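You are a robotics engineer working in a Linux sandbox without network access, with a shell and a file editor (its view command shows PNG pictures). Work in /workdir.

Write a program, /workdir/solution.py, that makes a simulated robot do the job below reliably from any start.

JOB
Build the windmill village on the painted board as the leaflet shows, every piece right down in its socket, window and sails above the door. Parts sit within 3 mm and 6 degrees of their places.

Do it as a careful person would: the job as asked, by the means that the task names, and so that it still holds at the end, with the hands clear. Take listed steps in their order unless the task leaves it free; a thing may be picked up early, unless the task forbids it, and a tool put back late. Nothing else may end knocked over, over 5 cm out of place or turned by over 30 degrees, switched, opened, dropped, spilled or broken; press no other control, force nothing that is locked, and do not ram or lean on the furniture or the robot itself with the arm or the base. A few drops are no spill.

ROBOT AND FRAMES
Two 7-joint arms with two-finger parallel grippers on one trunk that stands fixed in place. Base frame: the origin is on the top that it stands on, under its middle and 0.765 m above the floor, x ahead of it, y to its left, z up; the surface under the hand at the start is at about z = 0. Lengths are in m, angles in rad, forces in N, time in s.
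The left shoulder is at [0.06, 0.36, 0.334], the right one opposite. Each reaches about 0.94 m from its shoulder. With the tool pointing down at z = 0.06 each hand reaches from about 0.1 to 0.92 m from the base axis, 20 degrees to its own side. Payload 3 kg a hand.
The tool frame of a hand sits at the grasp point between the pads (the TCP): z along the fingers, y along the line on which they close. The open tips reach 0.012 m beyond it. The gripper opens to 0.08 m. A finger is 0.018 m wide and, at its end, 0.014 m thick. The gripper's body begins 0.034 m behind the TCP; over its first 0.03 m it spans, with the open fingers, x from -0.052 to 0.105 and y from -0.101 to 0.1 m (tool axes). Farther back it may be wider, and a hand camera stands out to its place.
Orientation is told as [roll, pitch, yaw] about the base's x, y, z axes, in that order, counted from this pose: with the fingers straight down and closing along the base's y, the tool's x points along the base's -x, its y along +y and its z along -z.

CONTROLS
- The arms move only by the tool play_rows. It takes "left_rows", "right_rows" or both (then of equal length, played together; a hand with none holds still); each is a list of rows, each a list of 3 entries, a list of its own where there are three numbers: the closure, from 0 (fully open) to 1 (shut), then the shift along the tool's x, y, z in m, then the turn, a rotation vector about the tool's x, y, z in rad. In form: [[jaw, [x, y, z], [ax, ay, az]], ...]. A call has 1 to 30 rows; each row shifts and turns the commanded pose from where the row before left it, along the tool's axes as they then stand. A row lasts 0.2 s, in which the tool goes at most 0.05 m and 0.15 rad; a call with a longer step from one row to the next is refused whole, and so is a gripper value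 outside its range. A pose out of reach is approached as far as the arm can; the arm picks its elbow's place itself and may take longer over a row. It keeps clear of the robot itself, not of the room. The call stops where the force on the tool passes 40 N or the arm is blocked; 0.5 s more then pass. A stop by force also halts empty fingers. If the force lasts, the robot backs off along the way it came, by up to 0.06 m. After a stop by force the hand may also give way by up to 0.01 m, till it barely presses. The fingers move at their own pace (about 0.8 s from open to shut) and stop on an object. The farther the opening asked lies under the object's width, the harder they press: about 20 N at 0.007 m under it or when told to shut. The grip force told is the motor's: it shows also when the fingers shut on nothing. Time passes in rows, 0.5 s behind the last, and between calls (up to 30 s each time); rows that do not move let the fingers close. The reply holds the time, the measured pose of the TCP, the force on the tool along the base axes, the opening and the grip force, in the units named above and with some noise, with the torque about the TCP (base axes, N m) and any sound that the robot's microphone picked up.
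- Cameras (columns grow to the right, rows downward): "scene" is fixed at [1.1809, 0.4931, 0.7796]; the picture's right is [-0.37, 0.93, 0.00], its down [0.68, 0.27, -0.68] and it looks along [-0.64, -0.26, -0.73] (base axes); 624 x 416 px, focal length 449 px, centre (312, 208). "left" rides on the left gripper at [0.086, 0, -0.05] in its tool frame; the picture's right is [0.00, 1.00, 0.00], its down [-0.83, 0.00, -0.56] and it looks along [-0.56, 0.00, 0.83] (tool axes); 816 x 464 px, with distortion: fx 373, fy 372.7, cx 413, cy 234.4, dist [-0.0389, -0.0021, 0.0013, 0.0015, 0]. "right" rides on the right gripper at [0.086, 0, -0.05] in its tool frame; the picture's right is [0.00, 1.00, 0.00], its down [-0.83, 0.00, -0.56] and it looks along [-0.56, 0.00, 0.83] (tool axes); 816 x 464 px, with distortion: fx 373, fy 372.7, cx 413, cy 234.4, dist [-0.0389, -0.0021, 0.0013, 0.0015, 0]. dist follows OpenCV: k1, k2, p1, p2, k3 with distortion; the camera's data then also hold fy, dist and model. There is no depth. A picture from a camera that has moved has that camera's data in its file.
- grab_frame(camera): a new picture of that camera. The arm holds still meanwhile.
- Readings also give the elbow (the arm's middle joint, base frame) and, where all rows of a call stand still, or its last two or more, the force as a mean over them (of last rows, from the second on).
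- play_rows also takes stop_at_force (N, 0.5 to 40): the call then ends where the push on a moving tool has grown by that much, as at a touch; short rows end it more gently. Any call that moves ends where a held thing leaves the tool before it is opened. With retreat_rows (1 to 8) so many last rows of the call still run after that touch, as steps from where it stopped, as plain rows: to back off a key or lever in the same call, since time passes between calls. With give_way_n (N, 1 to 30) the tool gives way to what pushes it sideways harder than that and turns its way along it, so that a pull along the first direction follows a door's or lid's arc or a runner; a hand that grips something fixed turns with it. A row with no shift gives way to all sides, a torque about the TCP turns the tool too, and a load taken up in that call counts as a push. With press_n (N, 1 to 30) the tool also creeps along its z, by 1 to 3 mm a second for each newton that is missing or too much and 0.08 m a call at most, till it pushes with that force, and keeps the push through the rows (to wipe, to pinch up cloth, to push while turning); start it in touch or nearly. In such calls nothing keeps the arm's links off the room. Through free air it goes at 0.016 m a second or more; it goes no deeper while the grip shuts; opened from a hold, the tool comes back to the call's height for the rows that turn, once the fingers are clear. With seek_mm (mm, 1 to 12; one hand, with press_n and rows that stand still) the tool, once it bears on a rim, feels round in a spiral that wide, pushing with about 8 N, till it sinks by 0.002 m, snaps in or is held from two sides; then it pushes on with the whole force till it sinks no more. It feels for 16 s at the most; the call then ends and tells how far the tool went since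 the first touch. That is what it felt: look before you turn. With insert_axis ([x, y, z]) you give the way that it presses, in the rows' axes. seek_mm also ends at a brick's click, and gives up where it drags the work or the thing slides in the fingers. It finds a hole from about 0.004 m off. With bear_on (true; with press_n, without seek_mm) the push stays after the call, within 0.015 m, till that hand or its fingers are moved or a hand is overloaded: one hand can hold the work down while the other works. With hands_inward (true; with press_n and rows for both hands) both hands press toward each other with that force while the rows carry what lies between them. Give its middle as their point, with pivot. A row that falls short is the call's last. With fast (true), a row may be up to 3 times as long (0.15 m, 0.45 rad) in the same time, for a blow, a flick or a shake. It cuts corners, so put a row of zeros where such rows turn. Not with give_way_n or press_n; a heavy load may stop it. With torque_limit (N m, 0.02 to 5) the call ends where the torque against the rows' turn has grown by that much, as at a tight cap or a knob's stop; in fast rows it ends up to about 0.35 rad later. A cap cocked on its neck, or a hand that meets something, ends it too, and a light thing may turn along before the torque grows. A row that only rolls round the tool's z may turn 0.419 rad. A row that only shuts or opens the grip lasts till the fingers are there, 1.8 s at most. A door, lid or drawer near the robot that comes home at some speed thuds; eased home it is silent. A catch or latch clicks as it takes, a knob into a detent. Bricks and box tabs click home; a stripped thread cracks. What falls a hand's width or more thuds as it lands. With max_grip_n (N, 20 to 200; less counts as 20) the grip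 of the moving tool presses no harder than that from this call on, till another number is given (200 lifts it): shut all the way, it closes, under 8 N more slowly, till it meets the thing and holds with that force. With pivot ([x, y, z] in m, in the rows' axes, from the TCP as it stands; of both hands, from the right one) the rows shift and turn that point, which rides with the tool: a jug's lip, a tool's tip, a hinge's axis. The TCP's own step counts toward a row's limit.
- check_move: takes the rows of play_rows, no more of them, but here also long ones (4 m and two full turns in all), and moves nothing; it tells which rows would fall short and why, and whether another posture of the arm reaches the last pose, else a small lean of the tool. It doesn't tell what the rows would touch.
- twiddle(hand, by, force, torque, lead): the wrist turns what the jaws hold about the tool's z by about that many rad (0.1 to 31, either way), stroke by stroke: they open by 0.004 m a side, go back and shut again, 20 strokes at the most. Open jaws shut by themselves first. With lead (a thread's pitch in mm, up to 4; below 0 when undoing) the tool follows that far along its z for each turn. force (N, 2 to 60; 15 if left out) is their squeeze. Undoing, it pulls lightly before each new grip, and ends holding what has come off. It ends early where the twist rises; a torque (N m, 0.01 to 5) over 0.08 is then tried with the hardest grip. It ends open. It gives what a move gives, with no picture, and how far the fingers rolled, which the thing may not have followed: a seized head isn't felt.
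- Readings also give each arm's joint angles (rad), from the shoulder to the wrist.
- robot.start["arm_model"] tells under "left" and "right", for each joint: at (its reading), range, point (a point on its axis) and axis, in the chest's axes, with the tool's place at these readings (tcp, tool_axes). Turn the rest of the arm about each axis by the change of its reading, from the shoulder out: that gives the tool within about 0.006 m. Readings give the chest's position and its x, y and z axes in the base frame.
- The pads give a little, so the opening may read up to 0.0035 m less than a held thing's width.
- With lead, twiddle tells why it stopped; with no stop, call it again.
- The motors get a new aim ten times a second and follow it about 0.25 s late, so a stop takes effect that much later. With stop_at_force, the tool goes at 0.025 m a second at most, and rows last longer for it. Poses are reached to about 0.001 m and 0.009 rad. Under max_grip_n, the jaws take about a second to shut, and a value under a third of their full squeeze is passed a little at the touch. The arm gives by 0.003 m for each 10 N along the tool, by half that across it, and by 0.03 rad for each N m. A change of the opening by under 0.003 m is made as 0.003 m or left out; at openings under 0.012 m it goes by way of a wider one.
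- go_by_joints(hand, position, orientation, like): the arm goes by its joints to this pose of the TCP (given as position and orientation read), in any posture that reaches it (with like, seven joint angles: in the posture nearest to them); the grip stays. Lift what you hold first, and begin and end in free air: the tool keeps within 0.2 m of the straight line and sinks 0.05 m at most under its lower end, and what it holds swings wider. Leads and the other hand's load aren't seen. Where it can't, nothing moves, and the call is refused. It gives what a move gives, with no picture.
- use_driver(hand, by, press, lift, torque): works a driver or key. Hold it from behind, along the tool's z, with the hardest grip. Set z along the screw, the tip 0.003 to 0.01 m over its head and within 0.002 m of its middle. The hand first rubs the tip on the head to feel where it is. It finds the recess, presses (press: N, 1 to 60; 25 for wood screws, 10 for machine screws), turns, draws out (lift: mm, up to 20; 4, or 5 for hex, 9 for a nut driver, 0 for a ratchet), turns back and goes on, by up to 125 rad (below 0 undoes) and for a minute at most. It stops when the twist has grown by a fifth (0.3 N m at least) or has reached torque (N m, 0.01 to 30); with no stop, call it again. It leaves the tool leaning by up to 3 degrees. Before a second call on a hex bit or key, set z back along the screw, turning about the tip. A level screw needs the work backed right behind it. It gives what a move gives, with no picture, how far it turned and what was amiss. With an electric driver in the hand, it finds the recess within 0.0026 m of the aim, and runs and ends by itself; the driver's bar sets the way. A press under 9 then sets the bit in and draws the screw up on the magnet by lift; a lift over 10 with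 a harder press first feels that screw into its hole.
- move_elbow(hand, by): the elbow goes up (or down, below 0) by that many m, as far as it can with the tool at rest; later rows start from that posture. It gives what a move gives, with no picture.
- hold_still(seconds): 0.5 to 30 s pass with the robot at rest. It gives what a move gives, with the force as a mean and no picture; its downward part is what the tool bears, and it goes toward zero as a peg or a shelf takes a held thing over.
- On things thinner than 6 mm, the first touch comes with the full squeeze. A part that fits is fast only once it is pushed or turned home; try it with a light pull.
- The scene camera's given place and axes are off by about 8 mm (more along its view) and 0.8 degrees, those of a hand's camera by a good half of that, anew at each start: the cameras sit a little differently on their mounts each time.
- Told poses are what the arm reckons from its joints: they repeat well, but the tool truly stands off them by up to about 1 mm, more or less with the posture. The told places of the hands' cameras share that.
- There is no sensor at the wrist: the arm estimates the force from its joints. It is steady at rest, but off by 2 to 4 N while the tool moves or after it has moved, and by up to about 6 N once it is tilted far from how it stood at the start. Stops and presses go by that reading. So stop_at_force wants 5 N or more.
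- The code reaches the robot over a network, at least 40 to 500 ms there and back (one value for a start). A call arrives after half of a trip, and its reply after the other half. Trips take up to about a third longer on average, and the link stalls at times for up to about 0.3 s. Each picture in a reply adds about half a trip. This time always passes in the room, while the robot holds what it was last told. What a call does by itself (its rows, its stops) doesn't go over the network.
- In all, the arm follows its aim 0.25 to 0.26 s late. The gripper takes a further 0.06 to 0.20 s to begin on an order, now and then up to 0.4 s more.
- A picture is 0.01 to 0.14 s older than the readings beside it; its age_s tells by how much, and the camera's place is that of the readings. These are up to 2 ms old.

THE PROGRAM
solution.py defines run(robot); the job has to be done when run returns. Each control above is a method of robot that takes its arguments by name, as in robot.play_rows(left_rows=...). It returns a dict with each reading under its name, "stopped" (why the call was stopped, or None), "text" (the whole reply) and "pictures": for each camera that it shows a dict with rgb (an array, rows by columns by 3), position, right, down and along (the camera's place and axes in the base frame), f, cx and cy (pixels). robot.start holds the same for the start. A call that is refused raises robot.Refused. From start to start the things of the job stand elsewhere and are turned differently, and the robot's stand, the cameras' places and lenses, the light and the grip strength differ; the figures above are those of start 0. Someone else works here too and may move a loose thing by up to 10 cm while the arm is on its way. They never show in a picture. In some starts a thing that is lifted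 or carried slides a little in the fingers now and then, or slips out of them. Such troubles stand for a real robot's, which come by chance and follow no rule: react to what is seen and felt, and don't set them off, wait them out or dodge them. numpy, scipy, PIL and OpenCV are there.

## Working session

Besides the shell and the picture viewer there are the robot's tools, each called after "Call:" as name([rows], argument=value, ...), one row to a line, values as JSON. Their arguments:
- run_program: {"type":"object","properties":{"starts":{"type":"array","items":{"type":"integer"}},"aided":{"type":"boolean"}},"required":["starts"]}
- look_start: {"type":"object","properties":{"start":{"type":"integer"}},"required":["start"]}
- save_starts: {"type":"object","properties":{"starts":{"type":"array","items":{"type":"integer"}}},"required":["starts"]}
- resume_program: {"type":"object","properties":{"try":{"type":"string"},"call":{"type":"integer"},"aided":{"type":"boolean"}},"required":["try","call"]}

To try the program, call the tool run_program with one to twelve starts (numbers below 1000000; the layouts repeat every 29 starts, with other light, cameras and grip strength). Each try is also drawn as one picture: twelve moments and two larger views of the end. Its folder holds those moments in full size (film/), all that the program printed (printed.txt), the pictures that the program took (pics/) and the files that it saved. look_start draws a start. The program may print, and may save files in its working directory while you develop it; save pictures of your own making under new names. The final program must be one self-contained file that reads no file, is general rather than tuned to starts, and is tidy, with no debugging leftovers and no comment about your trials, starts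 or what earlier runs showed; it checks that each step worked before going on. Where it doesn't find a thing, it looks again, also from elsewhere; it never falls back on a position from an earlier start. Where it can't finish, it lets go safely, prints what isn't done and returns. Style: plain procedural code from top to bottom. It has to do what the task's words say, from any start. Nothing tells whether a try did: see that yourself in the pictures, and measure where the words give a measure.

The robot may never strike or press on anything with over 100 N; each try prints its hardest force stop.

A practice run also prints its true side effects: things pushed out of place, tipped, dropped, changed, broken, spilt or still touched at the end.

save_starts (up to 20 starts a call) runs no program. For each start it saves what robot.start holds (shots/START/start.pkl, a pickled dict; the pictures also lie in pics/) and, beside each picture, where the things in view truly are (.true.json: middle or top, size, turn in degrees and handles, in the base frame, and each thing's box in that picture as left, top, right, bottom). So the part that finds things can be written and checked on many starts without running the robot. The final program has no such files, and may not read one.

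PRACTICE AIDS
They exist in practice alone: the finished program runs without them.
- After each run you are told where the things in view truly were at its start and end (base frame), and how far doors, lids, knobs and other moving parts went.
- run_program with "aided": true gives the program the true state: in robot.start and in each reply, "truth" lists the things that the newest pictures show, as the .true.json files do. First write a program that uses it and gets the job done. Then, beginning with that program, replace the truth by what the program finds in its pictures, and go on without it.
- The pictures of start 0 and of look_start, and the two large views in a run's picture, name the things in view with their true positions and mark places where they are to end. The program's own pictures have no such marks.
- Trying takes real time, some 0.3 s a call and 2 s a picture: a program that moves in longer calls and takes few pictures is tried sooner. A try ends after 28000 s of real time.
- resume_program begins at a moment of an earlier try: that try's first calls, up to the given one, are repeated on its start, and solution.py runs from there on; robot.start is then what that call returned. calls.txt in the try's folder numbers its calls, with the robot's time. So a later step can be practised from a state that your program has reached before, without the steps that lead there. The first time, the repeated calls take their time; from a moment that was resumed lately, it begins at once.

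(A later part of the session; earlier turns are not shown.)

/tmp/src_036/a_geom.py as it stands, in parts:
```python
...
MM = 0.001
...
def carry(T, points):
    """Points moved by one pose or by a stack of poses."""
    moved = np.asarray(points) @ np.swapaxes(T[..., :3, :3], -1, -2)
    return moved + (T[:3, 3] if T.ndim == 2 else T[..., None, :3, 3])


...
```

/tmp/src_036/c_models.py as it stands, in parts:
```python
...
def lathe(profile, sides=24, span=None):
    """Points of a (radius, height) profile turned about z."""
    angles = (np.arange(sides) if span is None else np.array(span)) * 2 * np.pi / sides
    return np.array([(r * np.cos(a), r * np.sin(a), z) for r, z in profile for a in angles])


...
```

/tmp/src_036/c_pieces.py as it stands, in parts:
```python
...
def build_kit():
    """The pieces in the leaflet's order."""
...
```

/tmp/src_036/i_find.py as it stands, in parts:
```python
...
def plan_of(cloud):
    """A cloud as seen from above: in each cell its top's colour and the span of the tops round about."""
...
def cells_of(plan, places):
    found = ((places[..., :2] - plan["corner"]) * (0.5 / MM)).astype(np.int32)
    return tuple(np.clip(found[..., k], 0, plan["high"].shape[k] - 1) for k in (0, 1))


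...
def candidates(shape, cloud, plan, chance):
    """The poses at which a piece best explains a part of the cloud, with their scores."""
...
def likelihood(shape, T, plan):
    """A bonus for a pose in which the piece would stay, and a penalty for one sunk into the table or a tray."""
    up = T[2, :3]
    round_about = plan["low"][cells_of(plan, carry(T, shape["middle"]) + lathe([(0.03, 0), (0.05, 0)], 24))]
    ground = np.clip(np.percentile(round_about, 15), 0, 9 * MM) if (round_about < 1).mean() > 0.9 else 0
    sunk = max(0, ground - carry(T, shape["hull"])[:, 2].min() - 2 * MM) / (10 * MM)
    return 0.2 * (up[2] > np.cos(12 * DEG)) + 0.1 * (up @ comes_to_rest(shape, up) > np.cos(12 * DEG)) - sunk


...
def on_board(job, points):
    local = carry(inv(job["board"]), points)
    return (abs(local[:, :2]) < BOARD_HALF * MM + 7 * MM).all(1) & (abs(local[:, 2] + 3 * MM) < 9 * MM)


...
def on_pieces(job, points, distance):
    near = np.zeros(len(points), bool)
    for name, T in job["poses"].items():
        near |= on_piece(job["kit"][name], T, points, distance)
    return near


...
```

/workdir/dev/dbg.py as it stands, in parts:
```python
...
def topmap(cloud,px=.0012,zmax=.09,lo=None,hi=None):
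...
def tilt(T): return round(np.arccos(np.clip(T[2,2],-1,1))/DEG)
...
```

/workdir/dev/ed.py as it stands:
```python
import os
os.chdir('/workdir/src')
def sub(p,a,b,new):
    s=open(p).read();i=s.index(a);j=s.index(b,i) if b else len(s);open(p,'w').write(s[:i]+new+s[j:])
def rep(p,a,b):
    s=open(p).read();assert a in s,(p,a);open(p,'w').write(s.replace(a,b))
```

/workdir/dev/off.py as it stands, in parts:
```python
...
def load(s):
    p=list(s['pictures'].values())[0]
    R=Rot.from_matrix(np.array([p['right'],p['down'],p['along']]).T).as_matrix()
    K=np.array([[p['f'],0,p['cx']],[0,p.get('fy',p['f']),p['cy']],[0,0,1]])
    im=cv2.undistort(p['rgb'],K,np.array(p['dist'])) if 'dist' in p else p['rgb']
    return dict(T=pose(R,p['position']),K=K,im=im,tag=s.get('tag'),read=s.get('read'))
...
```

```bash
cd /workdir && du -sh runs/* | sort -h | tail -15; df -h . ; cat dev/t32.py; echo ------; cat dev/t31.py; echo -----; cat dev/dbg.py; ls runs/037_start138 | head -50
```

```text
135M	runs/035_start94
135M	runs/035_start95
137M	runs/025_start107
190M	runs/037_start136
235M	runs/036_start90
235M	runs/036_start99
268M	runs/036_start162
333M	runs/037_start152
358M	runs/037_start106
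362M	runs/037_start105
470M	runs/037_start191
471M	runs/036_start123
508M	runs/037_start138
514M	runs/037_start93
534M	runs/037_start97
Filesystem      Size  Used Avail Use% Mounted on
/dev/vda        252G  7.3G   74G   9% /
from dbg import *
import dbg
for f in sys.argv[1:]:
    job,scans=pickle.load(open(f,'rb'))
    kit=build_kit(); job['kit']=kit
    old=dict(job['poses']); job['poses']={}
    G=[]; g0=guesses_at
    def g(*a):
        for x in g0(*a): G.append(x); yield x
    dbg.guesses_at=g
    t=time.time(); recognise(job,scans,list(kit)); print(f,round(time.time()-t))
    for n in kit:
        T=job['poses'].get(n)
        if T is None: print('  ',n,'MISSING'); continue
        m=carry(T,kit[n]['middle'])
        s=max(x[0] for x in G if x[2] is T)
        others=sorted([(round(x[0],2),(carry(x[2],kit[n]['middle'])[:2]*1000).round().tolist()) for x in G if x[1]==n and norm(carry(x[2],kit[n]['middle'])-m)>.03])[-1:]
        print('  ',n,(m*1000).round(),tilt(T),'%.2f'%s,n in old)
------
from dbg import *
run,n,name=sys.argv[1],sys.argv[2],sys.argv[3]
job,scans=pickle.load(open(f'/workdir/runs/{run}/scan{n}.pkl','rb'))
kit=build_kit(); job['kit']=kit
job['poses'].pop(name,None)
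cloud = np.vstack([points for _, points in scans])
plan = plan_of(cloud)
cloud = cloud[~on_board(job, cloud[:, :3])]
if len(sys.argv)>4: cloud=cloud[~on_pieces(job, cloud[:, :3], 7 * MM)]
shape, tried = job["kit"][name], []
t=time.time()
found = candidates(shape, cloud, plan, job["chance"])
print(len(found),time.time()-t)
ims=[]
for score, T in sorted(found, key=lambda entry: -entry[0] - likelihood(shape, entry[1])):
    T0=T;T = squared_up(shape, T)
    if len(tried) < 20 and not any(same_pose(shape, T, other) for other in tried):
        tried.append(T)
        views=views_on(scans, carry(T, shape["middle"]))
        fit, T = judge(shape, T, views)
        print(len(tried),(carry(T,shape['middle'])*1000).round(),tilt(T),'plan %.2f like %.2f fit %.2f col %.2f total %.2f'%(score,likelihood(shape,T0),fit,colour_match(shape,T,views)[0],score+fit))
-----
import glob,pickle,time,sys,os
for f in sorted(glob.glob('/workdir/src/*.py')): exec(compile(open(f).read(),f,'exec'))
np.set_printoptions(precision=2, suppress=True, linewidth=170)
from off import sheet, grid
def overlay(view,items,centre=None,size=370,radius=None,text=''):
    shape,T=items[0]
    c,d=project(view,carry(T,shape['middle']) if centre is None else centre)
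    r=(radius or shape['radius'])*1.1*view['lens'][0,0]/d;k=size/(2*r)
    A=np.array([[k,0,size/2-k*c[0]],[0,k,size/2-k*c[1]]])
    if view['pose'][2,1]>0: A=np.array([[-1,0,size],[0,-1,size]])@np.vstack([A,[0,0,1]])
    im=cv2.warpAffine(np.ascontiguousarray(view['image'][:,:,::-1]),A,(size,size),flags=cv2.INTER_CUBIC)
    for (shape,T),col in zip(items,[(0,255,0),(255,0,255),(255,255,0),(0,255,255)]*5):
        rims,b=outline(view,shape,T,[],500)
        for p,bb in zip(project(view,carry(T,rims[:,0]))[0]@A[:,:2].T+A[:,2],b):
            cv2.circle(im,(int(p[0]*16),int(p[1]*16)),14,col,-1,cv2.LINE_AA,4)
    for cc,t in (((0,0,0),3),((255,255,255),1)): cv2.putText(im,text,(3,14),0,.45,cc,t)
    return im
import json
def loadpic(path,mount=np.eye(4)):
    p=json.load(open(path[:-4]+'.json')); p['rgb']=cv2.imread(path)[:,:,::-1]
    return view_of(p,mount)
def truth_of(start):
    out={}
    for f in glob.glob(f'/workdir/shots/{start}/pics/*.true.json'):
        for t in json.load(open(f))['things']: out[t['name']]=t
    return out
def topmap(cloud,px=.0012,zmax=.09,lo=None,hi=None):
    lo=cloud[:,:2].min(0) if lo is None else np.array(lo); hi=cloud[:,:2].max(0) if hi is None else np.array(hi)
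    w,h=((hi-lo)/px).astype(int)+2
    a=np.zeros((h,w,3),np.uint8);b=a.copy()
    c=cloud[((cloud[:,:2]>lo)&(cloud[:,:2]<hi)).all(1)];c=c[np.argsort(c[:,2])]
    cm=cv2.applyColorMap(np.arange(256,dtype=np.uint8)[None],cv2.COLORMAP_TURBO)[0]
    u=((c[:,0]-lo[0])/px).astype(int);v=((hi[1]-c[:,1])/px).astype(int)
    for du,dv in ((1,1),(0,1),(1,0),(0,0)):
        if c.shape[1]>3: a[v+dv,u+du]=np.clip(c[:,5:2:-1],0,255)
        b[v+dv,u+du]=cm[np.clip((c[:,2]+.005)/zmax*255,0,255).astype(int)]
    return a,b
TRUE={"tower foot":"mill tower foot","tower top":"mill tower top","olive tree":"little olive tree","donkey":"clay donkey"}
def vs_truth(shape,T,t):
    return np.r_[(carry(T,shape['middle'])-t['centre'])*1000,np.arccos(np.clip(T[2,2],-1,1))/DEG-t['tilt'],(np.arctan2(T[1,0],T[0,0])/DEG-t['yaw']+180)%360-180].round(1)
def loadov(path):
    name,T,small,poses,board=pickle.load(open(path,'rb'))
    views=[dict(v,image=cv2.imdecode(v['image'],1),fingers=[(FINGER,t) for t in v['fingers']]) for v in small]
    return name,T,views,poses,board
def verdict_on(*a): return ""
def loadjob(path):
    job=pickle.load(open('/workdir/runs/'+path,'rb')); job['kit']=build_kit(); job.setdefault('lost',{}); job.setdefault('bumps',[]); job.setdefault('tight',False); job.setdefault('unseen',np.zeros((0,3))); job['seated']=set(job['seated']); job['robot']=type('R',(),{'check_move':lambda s,**k:{'text':''}})(); return job
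def roommap(room,c,r=.09,zmax=.05,px=740):
    h=room['fine'];g=np.mgrid[-r:r:px*1j,-r:r:px*1j];P=np.dstack([c[0]+g[1],c[1]-g[0],0*g[0]])
    return cv2.applyColorMap(np.clip(-above(h,0,P)/zmax*255,0,255).astype(np.uint8),cv2.COLORMAP_TURBO)
def why(job,hand,name):
    shape,T=job['kit'][name],job['poses'][name]; room=surroundings(job,name)
    chosen=clears_piece(shape,axis_out(job,name)@T[:3,:3],np.arange(len(shape['grasps'])))
    tools=T@shape['grasps'][chosen];w=shape['widths'][chosen]
    for ww in np.unique(w):
        k=w==ww
        f=lowest_over(room['fine'],1,tools[k],both_fingers(FINGER_FINE,np.minimum(OPEN,w[k]+PLAY)))*1000
        f0=lowest_over(room['fine'],0,tools[k],both_fingers(FINGER_FINE,w[k]))*1000
        h=lowest_over(room['fine'],2,tools[k],HAND_FINE)*1000
        print('w',ww,'clear',k.sum(),'finger best',f.max().round(1),(f>1.5).sum(),'closed',(f0>1).sum(),'hand',(h>5).sum(),'crowd',np.isfinite(crowding(job,hand,room,tools[k],w[k])).sum(),'stance',np.isfinite(stance_costs(job,hand,room,tools[k],w[k])).sum())
    print('spots',np.round(free_spots(job,hand,room,shape['radius']+.005),2)[:,:2].tolist() if free_spots(job,hand,room,shape['radius']+.005) else None)
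def upgrade(job):
    job.setdefault('lost',{})
    if 'hanging' not in job:
        points=job['tall'];job["tall"], crown = points[points[:, 2] <= 0.29], points[points[:, 2] > 0.29]
        stems = np.r_[np.median(crown[:, :2], axis=0), 0.15] - crown
        job["tall"] = np.vstack([job["tall"], crown + 0.45 * stems])
        job["hanging"] = np.vstack([crown] + [crown + share * stems - 0.06 * Z for share in (0, 0.2, 0.35)])
    return job
def tilt(T): return round(np.arccos(np.clip(T[2,2],-1,1))/DEG)
def show(job,name,r):
    if not r: return print(name,'NO PLAN')
    sh=job['kit'][name];G=sh['grasps'][r['grasp']];T=seat_of(job,r['socket'])@r['spin'] if r['socket'] else r['pose']
    print(name,'->',r['socket'] or 'rest %s t%d'%(T[:2,3]*1000,tilt(T)),'w',round(sh['widths'][r['grasp']]*1000),'at',G[:3,3]*1000,'tilts',180-tilt(job['poses'][name]@G),180-tilt(T@G))
    return T
calls.txt
film
film.png
job1044.pkl
job294.pkl
job340.pkl
job394.pkl
job463.pkl
job708.pkl
job767.pkl
job79.pkl
job824.pkl
job886.pkl
job955.pkl
log.txt
ov
pics
printed.txt
scan1180.pkl
scan242.pkl
solution.py
swings.txt
tall.npy
```

```bash
cd /workdir && cat dev/hooks.py; cat build.sh
```

```text
# ======== DEV HOOKS (not in final)
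import time as _time, pickle as _pickle, os as _os, traceback as _tb
np.set_printoptions(precision=1,suppress=True,linewidth=200)
_t0=_time.time(); _S={'n':0,'ov':0,'job':None}
_OPT.update(_OPT.get('per',{}).get(int((_os.getcwd()+'start-1').split('start')[1].split('/')[0] or -1) if 'start' in _os.getcwd() else -1,{}))
class _Done(BaseException): pass
class _Skip(BaseException): pass
def _log(*a):
    with open('log.txt','a') as f: print('%4d c%d'%(_time.time()-_t0,_S['n']),*a,file=f)
def _six(T): return ' '.join('%.1f'%v for v in np.r_[T[:3,3]*1000,turn_of(T)/DEG])
def _tilt(T): return round(np.arccos(np.clip(T[2,2],-1,1))/DEG)
class _Robot:
    def __init__(s,r): s._r=r; s.start=r.start; s.Refused=r.Refused
    def __getattr__(s,n):
        f=getattr(s._r,n)
        def g(**k):
            try: out=f(**k)
            except s.Refused as e: _log('   REFUSED',n,str(e)[:30],*([joints_of(_S['job'],k['hand']).round(2).tolist(),np.round(k['like'],2).tolist()] if 'like' in k and _S['job'] else [])); raise
            if n=='go_by_joints' and _S['job']:
                q0,q1,q2=joints_of(_S['job'],k['hand']),np.array(k['like']),np.array(out[k['hand']+'_joint angles'])
                with open('swings.txt','a') as f_: print(_S['n'],int(k['hand']=='right'),*np.r_[q0,q1,q2,out['time_s']-_S['job']['reading']['time_s']].round(3),file=f_)
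                if abs(q1-q2).max()>.3: _log('   ASTRAY',q0.round(2).tolist(),q1.round(2).tolist(),q2.round(2).tolist())
            if n!='check_move': _S['n']+=1
            elif 'no clear' in out['text']: _S['noclear']=_S.get('noclear',0)+1
            if out.get('stopped'):
                h=k.get('hand') or ('left' if 'left_rows' in k else 'right')
                j=_S['job'];hd=j and j['held']; _S['hard']=_S.get('hard',0)+(n=='go_by_joints' and 'left the' not in out['stopped'])
                if j and 'changed by as' not in out['stopped']: _pickle.dump({k:v for k,v in j.items() if k not in('robot','kit')},open('stop%d.pkl'%_S['n'],'wb'))
                d=inv(seat_of(j,hd['name']))@tool_pose({'reading':out},h)@hd['pose'] if hd else None
                _log('   touch' if 'changed by as' in out['stopped'] else '   STOP '+n+' '+out['stopped'][:120],d[:3,3]*1000 if hd and norm(d[:3,3])<.04 else np.array(out[h+'_position'])*1000)
            for key in out:
                if 'sound' in key or 'heard' in key: _log('   SOUND',n,out[key])
            return out
        return g
def _overlay(view,shape,T,text,size=300):
    c,d=project(view,carry(T,shape['middle'])); r=shape['radius']*1.15*view['lens'][0,0]/d;k=size/(2*r)
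    A=np.array([[k,0,size/2-k*c[0]],[0,k,size/2-k*c[1]]])
    if view['pose'][2,1]>0: A=np.array([[-1,0,size],[0,-1,size]])@np.vstack([A,[0,0,1]])
    im=cv2.warpAffine(np.ascontiguousarray(view['image'][:,:,::-1]),A,(size,size),flags=cv2.INTER_CUBIC)
    rims,b=outline(view,shape,T,[],250)
    for p in project(view,carry(T,rims[:,0]))[0]@A[:,:2].T+A[:,2]: cv2.circle(im,(int(p[0]*16),int(p[1]*16)),12,(0,255,0),-1,cv2.LINE_AA,4)
    for cc,t in (((0,0,0),3),((255,255,255),1)): cv2.putText(im,text,(3,14),0,.45,cc,t)
    return im
def _wrap(name,after,before=None):
    f=globals()[name]
    def g(*a,**k):
        b=before(*a,**k) if before else None
        r=f(*a,**k)
        try: after(r,b,*a,**k)
        except Exception: _log('hook error',name,_tb.format_exc()[-300:])
        return r
    globals()[name]=g
def _keep(kind,name,shape,T,views,score):
    _os.makedirs('ov',exist_ok=True)
    for i,v in enumerate(views): cv2.imwrite('ov/%04d_%d_%s_%s.jpg'%(_S['n'],i,kind,name.replace(' ','')),_overlay(v,shape,T,'c%d %s %.2f'%(_S['n'],kind,score)))
    small=[dict(v,image=cv2.imencode('.jpg',v['image'],[1,97])[1],fingers=[t for _,t in v['fingers']]) for v in views]
    _pickle.dump((name,T,small,dict(_S['job']['poses']),_S['job']['board']),open('ov/%04d_%s_%s.pkl'%(_S['n'],kind,name.replace(' ','')),'wb'))
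def _a(r,b,shape,views,prior,*a): _S['prev']=_S.get('fit'); _S['fit']=(r[0],r[1],views,prior)
_wrap('best_fit',_a)
def _a(r,b,job,hand,name):
    T,s,views,_=_S['fit']; _keep('look',name,job['kit'][name],T,views,s); e=seat_error(job,name)
    _log(' look',hand[0],name,r,'%.2f'%s,len(views),'mid',carry(T,job['kit'][name]['middle'])*1000,'tilt',_tilt(T),'UNMARKED'*(name in job['unmarked']),'err %.1f %.1f %.1f'%(e[0]/MM,e[1]/MM,e[2]/DEG) if e[0]<.02 else '')
_wrap('look_closely',_a)
def _a(r,b,job,view,*a):
    h=job['held']; _keep('held',h['name'],job['kit'][h['name']],view['tool']@h['pose'],[view],_S['prev'][1])
    d=h['pose']@inv(b)
    if not r or norm(d[:3,3])>_OPT.get('quiet',1)*.001 or norm(turn_of(d))>_OPT.get('quiet',1)*1.2*DEG:
        _log('   held',r,'%.2f %.2f'%(_S['prev'][1],_S['fit'][1]) if _S['fit'][2][0] is view else 'skin','d',_six(d),'w %.1f'%(job['reading'][h['hand']+'_width']*1000))
_wrap('see_held',_a,lambda job,view,*a:job['held']['pose'].copy())
def _a(r,b,job,view):
    d=inv(b)@job['board']
    if not r or norm(d[:3,3])>.0015: _log('   board',r,_six(d))
_wrap('follow_board',_a,lambda job,view:job['board'])
def _a(r,b,job,hand,name,*a):
    if not r:
        _pickle.dump({k:v for k,v in job.items() if k not in('robot','kit')},open('noplan%d.pkl'%_S['n'],'wb')); return _log('  NO PLAN',hand,name)
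    sh=job['kit'][name];G=sh['grasps'][r['grasp']];T=seat_of(job,r['socket'])@r['spin'] if r['socket'] else r['pose']
    _log('  plan',hand[0],(r['socket'] and r['socket']+' STANDUP'*bool(r['leaning'])) or 'rest %s t%d'%(T[:2,3]*1000,_tilt(T)),'w',round(sh['widths'][r['grasp']]*1000),'at',G[:3,3]*1000,'tilts',180-_tilt(job['poses'][name]@G),180-_tilt(T@G))
_wrap('plan_move',_a)
def _a(r,b,job,hand,name,*a):
    if len(job['failed'])>b or _S.get('noclear'): _log('  approach',bool(r),'refused',len(job['failed'])-b,'no-clear',_S.pop('noclear',0))
_wrap('approach',_a,lambda job,*a:len(job['failed']))
_wrap('take_hold',lambda r,b,job,hand,*a: r or _log('  PICK FAILED fit %.2f'%_S['fit'][1],'grip',_S.get('grip')),lambda *a:_S.pop('grip',0))
def _a(r,b,job,hand,target,*a,**k):
    if not r and not job['reading']['stopped']: _log('   SHORT',_six(inv(target)@tool_pose(job,hand)),job['reading']['text'][-160:].replace(chr(10),' ') if 'short' in job['reading']['text'] else '')
_wrap('glide',_a)
def _a(r,b,job,hand,opening,**k):
    if opening==0: _S['grip']=r
_wrap('set_jaws',_a)
_wrap('insert',lambda r,b,*a: r or _log('  INSERT FAILED'))
_wrap('lay_down',lambda r,b,*a: r or _log('  LAY FAILED'))
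_wrap('travel',lambda r,b,*a: r or _log('  TRAVEL FAILED'))
_wrap('find_board',lambda r,b,*a: _log('  FIND BOARD',r))
def _b(job,way):
    h=job['held']; d=inv(seat_of(job,h['name']))@tool_pose(job,h['hand'])@h['pose']
    if norm(d[:3,3])<.03: _log('   release at',_six(d))
    if _OPT.get('press') and norm(d[:3,3])<.03:
        job['reading']=job['robot'].play_rows(**{h['hand']+'_rows':[[1,[0,0,0],[0,0,0]]]*10},press_n=18,insert_axis=(-way@job['aim'][h['hand']][:3,:3]).tolist())
        _log('   pressed',job['reading']['text'][-200:].replace(chr(10),' ') if 'click' in job['reading']['text'] else '');see_held(job,snap(job,h['hand']))
        _log('   after press',_six(inv(seat_of(job,h['name']))@tool_pose(job,h['hand'])@h['pose']))
_wrap('let_go',lambda *a:0,_b)
_wrap('calibrate',lambda r,b,job,hand: _log('calibrate',hand,r,r and _six(job['mount'][hand]),'board',_six(job['board'])))
def _a(r,b,job,scans,names):
    _log('recognise',len(scans),'scans; missing',[n for n in names if n not in job['poses']])
    if len(names)>3 or any(n not in job['poses'] for n in names): _pickle.dump(({k:v for k,v in job.items() if k not in('robot','kit')},[(v,c.astype(np.float32)) for v,c in scans]),open('scan%d.pkl'%_S['n'],'wb'))
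_wrap('recognise',_a)
def _b(job,name):
    if name not in job['seated']: _pickle.dump({k:v for k,v in job.items() if k not in('robot','kit')},open('job%d.pkl'%_S['n'],'wb'))
    _log('==',name); _S['t']=_time.time()
    if name==_OPT.get('until'): raise _Done()
_wrap('set_piece',lambda *a:0,_b)
_sp=set_piece; _S['skipped']=[]
def set_piece(job,name):
    if name in _S['skipped']: return True
    if name not in _OPT.get('only',[name]): _S['skipped'].append(name); return True
    try: r=(job['kit'][name]['on'] not in _S['skipped']) and _sp(job,name)
    except _Skip: r=False
    if not r:
        _log('GAVE UP',name); print('GAVE UP',name)
        _S['skipped'].append(name)
    return True
def _b(*a):
    if _time.time()-_S.get('t',_t0)>_OPT.get('limit',900)+400*(not a[0]['seated']) and not a[0]['held']: _log('TIME LIMIT'); raise _Skip()
_wrap('snap',lambda *a:0,_b)
_begin=begin
def begin(robot):
    if 'job' in _OPT:
        job=_pickle.load(open(_OPT['job'],'rb')); job.update(robot=robot,kit=build_kit()); job.setdefault('lost',{}); job.setdefault('moves',0); job.setdefault('bumps',[]); job.setdefault('tight',False); job.setdefault('unseen',np.zeros((0,3))); job['seated']=set(job['seated']); _S['n']=int(_OPT['job'].split('job')[-1][:-4])
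    else: job=_begin(robot)
    _S['job']=job
    return job
_run=run
def run(robot):
    try: _run(_Robot(robot))
    except _Done: pass
    except Exception: _log(_tb.format_exc()); raise
    _log('end')
def _a(r,b,prior,T):
    if abs(prior['spread'][2]-.0025)<1e-9 and abs(prior['spread'][0]-.0003)<1e-9 and _S.get('fit') and _S['fit'][0] is T: _log('   roof %.1f score %.2f'%(r[2]*1000,_S['fit'][1]))
_wrap('departure',_a)
def _a(r,b,views,planes,*a,**k):
    if _OPT.get('sweeps'):
        _S['sw']=_S.get('sw',0)+1; _pickle.dump(([dict(v,fingers=[t for _,t in v['fingers']]) for v in views],r.astype(np.float32)),open('sweep%d.pkl'%_S['sw'],'wb'))
_wrap('sweep',_a)
def _b(*a):
    if _time.time()-_t0>_OPT.get('total',3600): _log('TOTAL LIMIT'); raise _Done()
    if _S.get('hard',0)>_OPT.get('hard',2): _log('TOO MANY STOPS'); raise _Done()
_wrap('snap',lambda *a:0,_b); _wrap('travel',lambda *a:0,_b)


def _a(r,b,points): _log('tall',len(points),len(r)); np.save('tall.npy',points.astype(np.float32))
_wrap('of_large_bodies',_a)
if _OPT.get('exp'): exec(open('/workdir/dev/'+_OPT['exp']).read())
#!/bin/bash
# ./build.sh            -> final;   ./build.sh "dict(until='x',job='path',limit=900)" -> with dev hooks
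cd /workdir; cat src/*.py > solution.py
if [ -n "$1" ]; then echo "_OPT=$1" >> solution.py; cat dev/hooks.py >> solution.py; fi
python3 -c "import solution" && rm -rf __pycache__
```

```bash
cd /workdir && for r in runs/0[12]* runs/03[0-6]*; do rm -rf $r/pics $r/ov; done; for r in 105 106 191 97 136 152; do rm -rf runs/037_start$r/pics; done; du -sh runs; cd dev && sed -i 's/likelihood(shape, entry\[1\])/likelihood(shape, entry[1], plan)/; s/likelihood(shape,T0)/likelihood(shape,T,plan)/' t31.py && python3 t31.py 037_start138 242 donkey 1
```

```text
4.5G	runs
66 6.020998477935791
1 [1025.  195.   31.] 3 plan 0.43 like 0.30 fit 0.74 col 0.32 total 1.17
2 [764. 294.  46.] 2 plan 0.36 like 0.30 fit 0.76 col 0.24 total 1.12
3 [1010.  136.   61.] 52 plan 0.46 like 0.00 fit 0.65 col 0.31 total 1.11
4 [776. 294.  41.] 81 plan 0.30 like 0.10 fit 0.72 col 0.24 total 1.02
5 [167. 427.  12.] 91 plan 0.56 like -0.12 fit 1.05 col 0.61 total 1.61
6 [1022.  175.   37.] 22 plan 0.40 like 0.00 fit 0.64 col 0.32 total 1.04
7 [168. 416.  20.] 67 plan 0.82 like 0.00 fit 1.64 col 0.69 total 2.45
8 [143. 431.  14.] 108 plan 0.39 like -0.03 fit 0.61 col 0.17 total 1.01
9 [1019.  180.   58.] 5 plan 0.38 like 0.30 fit 0.64 col 0.28 total 1.02
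10 [1004.  126.   54.] 20 plan 0.37 like 0.00 fit 0.62 col 0.30 total 1.00
11 [184. 415.  22.] 84 plan 0.40 like 0.10 fit 0.88 col 0.33 total 1.27
12 [450.  47.  21.] 147 plan 0.36 like -0.11 fit 0.71 col 0.30 total 1.07
13 [444.  37.  37.] 46 plan 0.35 like 0.00 fit 0.72 col 0.33 total 1.07
14 [343.  41.  39.] 70 plan 0.34 like 0.00 fit 0.87 col 0.33 total 1.21
15 [339.  53.  26.] 97 plan 0.34 like 0.00 fit 0.85 col 0.34 total 1.19
16 [521.  21.  57.] 43 plan 0.34 like 0.00 fit 0.99 col 0.35 total 1.33
17 [406.  49.  19.] 106 plan 0.32 like -0.03 fit 0.87 col 0.30 total 1.19
18 [383.  52.  17.] 118 plan 0.32 like -0.03 fit 0.96 col 0.36 total 1.27
19 [444.  32.  48.] 50 plan 0.31 like 0.00 fit 0.68 col 0.37 total 0.99
20 [330. 452.  26.] 25 plan 0.48 like -0.42 fit 0.94 col 0.33 total 1.42
```

```bash
cd /workdir/dev && cat > t33.py <<'E'
from dbg import *
run,n,name=sys.argv[1],sys.argv[2],sys.argv[3]
job,scans=pickle.load(open(f'/workdir/runs/{run}/scan{n}.pkl','rb'))
kit=build_kit(); job['kit']=kit
job['poses'].pop(name,None)
cloud = np.vstack([points for _, points in scans])
plan = plan_of(cloud)
a,b=topmap(cloud,px=.0004,zmax=.04,lo=(.08,.33),hi=(.28,.51)); cv2.imwrite('/workdir/v/a.png',np.hstack([cv2.dilate(a,np.ones((2,2))),cv2.dilate(b,np.ones((2,2)))]))
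cloud = cloud[~on_board(job, cloud[:, :3])]
cloud=cloud[~on_pieces(job, cloud[:, :3], 7 * MM)]
shape=kit[name]
for rep in range(3):
  found = candidates(shape, cloud, plan, job["chance"])
  for s,T in sorted(found,key=lambda e:-e[0])[:4]:
    ra = plan["low"][cells_of(plan, carry(T, shape["middle"]) + lathe([(0.03, 0), (0.05, 0)], 24))]
    print('%.2f'%s,(carry(T,shape['middle'])*1000).round(),tilt(T),'like %.2f'%likelihood(shape,T,plan),'low',(carry(T,shape['hull'])[:,2].min()*1000).round(1),'seen',(ra<1).mean(),np.percentile(ra,15)*1000)
  print()
E
python3 t33.py 037_start138 242 donkey
```

```text
0.82 [170. 415.  22.] 69 like -0.42 low 2.2 seen 0.9166666666666666 8.439491
0.80 [170. 417.  21.] 75 like -0.83 low -1.8 seen 0.9166666666666666 8.439491
0.61 [177. 421.  13.] 89 like -0.40 low 1.5 seen 1.0 8.457328
0.59 [180. 405.  21.] 83 like -1.02 low -3.8 seen 0.9791666666666666 8.439491

0.81 [170. 414.  22.] 65 like -0.57 low 0.8 seen 0.9166666666666666 8.439491
0.79 [171. 416.  21.] 73 like -0.69 low -0.4 seen 0.9375 8.439491
0.62 [177. 420.  14.] 88 like -0.36 low 1.8 seen 1.0 8.457329
0.59 [167. 428.  21.] 69 like -0.17 low 1.0 seen 0.9375 4.6678486

0.81 [170. 415.  22.] 68 like -0.54 low 1.1 seen 0.9166666666666666 8.439491
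0.79 [170. 415.  23.] 71 like -0.62 low 0.3 seen 0.9166666666666666 8.439491
0.61 [176. 420.  16.] 87 like -0.15 low 4.0 seen 1.0 8.457328
0.60 [168. 429.  14.] 83 like -0.23 low -0.7 seen 0.9583333333333334 4.6678486
```

View /workdir/v/a.png

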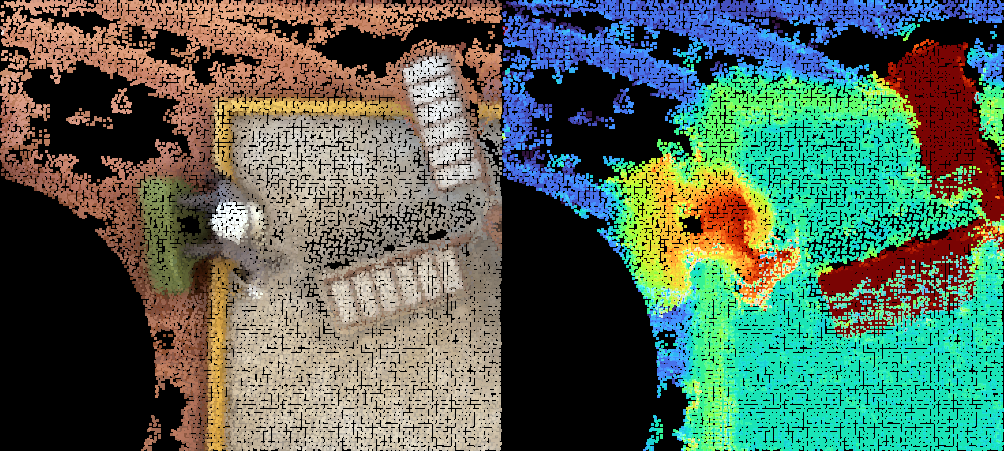

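```bash
cd /workdir/dev && python3 - <<'E'
from ed import *
rep('i_find.py','''    up = T[2, :3]
    round_about = plan["low"][cells_of(plan, carry(T, shape["middle"]) + lathe([(0.03, 0), (0.05, 0)], 24))]
    ground = np.clip(np.percentile(round_about, 15), 0, 9 * MM) if (round_about < 1).mean() > 0.9 else 0
    sunk = max(0, ground - carry(T, shape["hull"])[:, 2].min() - 2 * MM) / (10 * MM)
''','''    up, hull = T[2, :3], carry(T, shape["hull"])
    foot = hull[hull[:, 2] < hull[:, 2].min() + 4 * MM].mean(0)
    round_about = plan["low"][cells_of(plan, foot + lathe([(0.03, 0), (0.05, 0)], 24))]
    ground = np.clip(np.percentile(round_about * (round_about < 1), 15), 0, 9 * MM)
    sunk = max(0, ground - hull[:, 2].min() - 2 * MM) / (10 * MM)
''')
E
ls ../runs/036*/scan*.pkl ../runs/037*/scan*.pkl; (python3 t32.py ../runs/037_start138/scan242.pkl ../runs/037_start191/scan*.pkl > /tmp/a.txt &  python3 t32.py ../runs/036_start162/scan*.pkl > /tmp/b.txt; wait); cat /tmp/a.txt /tmp/b.txt
```

```text
../runs/036_start123/scan266.pkl
../runs/036_start162/scan238.pkl
../runs/036_start162/scan290.pkl
../runs/036_start90/scan240.pkl
../runs/036_start99/scan239.pkl
../runs/037_start105/scan240.pkl
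../runs/037_start106/scan241.pkl
../runs/037_start136/scan277.pkl
../runs/037_start138/scan1180.pkl
../runs/037_start138/scan242.pkl
../runs/037_start152/scan386.pkl
../runs/037_start152/scan445.pkl
../runs/037_start152/scan545.pkl
../runs/037_start152/scan634.pkl
../runs/037_start191/scan239.pkl
../runs/037_start93/scan240.pkl
../runs/037_start97/scan240.pkl
../runs/037_start97/scan563.pkl
../runs/037_start97/scan698.pkl
../runs/037_start138/scan242.pkl 35
   tower foot [635. 369.  31.] 0 2.57 True
   tower top [769. 310.  34.] 0 2.59 True
   mill roof [520. 414.  26.] 1 2.71 True
   tall cypress [350. 208.  71.] 0 2.77 True
   short cypress [832. 367.  21.] 95 2.77 True
   olive tree [276. 150.  33.] 0 2.76 True
   sail cross [280. 420.  29.] 0 2.86 True
   stone well [860. 274.  25.] 1 2.89 True
   well roof [790. 428.  21.] 77 2.66 True
   stone bridge [177. 299.  21.] 8 2.83 True
   donkey [168. 416.  20.] 67 2.46 False
../runs/037_start191/scan239.pkl 41
   tower foot [750. 396.  38.] 0 2.52 True
   tower top [853. 430.  33.] 0 2.44 True
   mill roof [754. 268.  34.] 0 2.46 True
   tall cypress [365. 214.  71.] 7 2.63 True
   short cypress [843. 263.  20.] 95 2.65 True
   olive tree [244. 208.  41.] 154 2.43 True
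   sail cross [349. 333.  29.] 0 2.79 True
   stone well [840. 324.  23.] 0 2.81 True
   well roof [654. 399.  38.] 2 2.14 True
   stone bridge [219. 346.  24.] 90 2.56 True
   donkey [417. 402.  19.] 87 2.50 True
../runs/036_start162/scan238.pkl 42
   tower foot [746. 389.  39.] 1 2.64 True
   tower top [854. 431.  34.] 0 2.65 True
   mill roof [755. 270.  35.] 1 2.72 True
   tall cypress [366. 214.  71.] 7 2.65 True
   short cypress [844. 265.  22.] 95 2.63 True
   olive tree [245. 208.  41.] 154 2.46 True
   sail cross [350. 333.  29.] 0 2.86 True
   stone well [841. 325.  25.] 0 2.85 True
   well roof [656. 405.  37.] 1 2.80 True
   stone bridge [220. 346.  24.] 90 2.59 True
   donkey [418. 403.  19.] 87 2.47 True
../runs/036_start162/scan290.pkl 31
   tower foot [750. 397.  39.] 1 2.56 True
   tower top [854. 431.  34.] 0 2.69 True
   mill roof [755. 269.  35.] 1 2.68 True
   tall cypress MISSING
   short cypress [844. 265.  22.] 94 2.41 True
   olive tree MISSING
   sail cross MISSING
   stone well [841. 325.  24.] 0 2.81 True
   well roof [656. 407.  35.] 1 2.70 True
   stone bridge MISSING
   donkey MISSING
```

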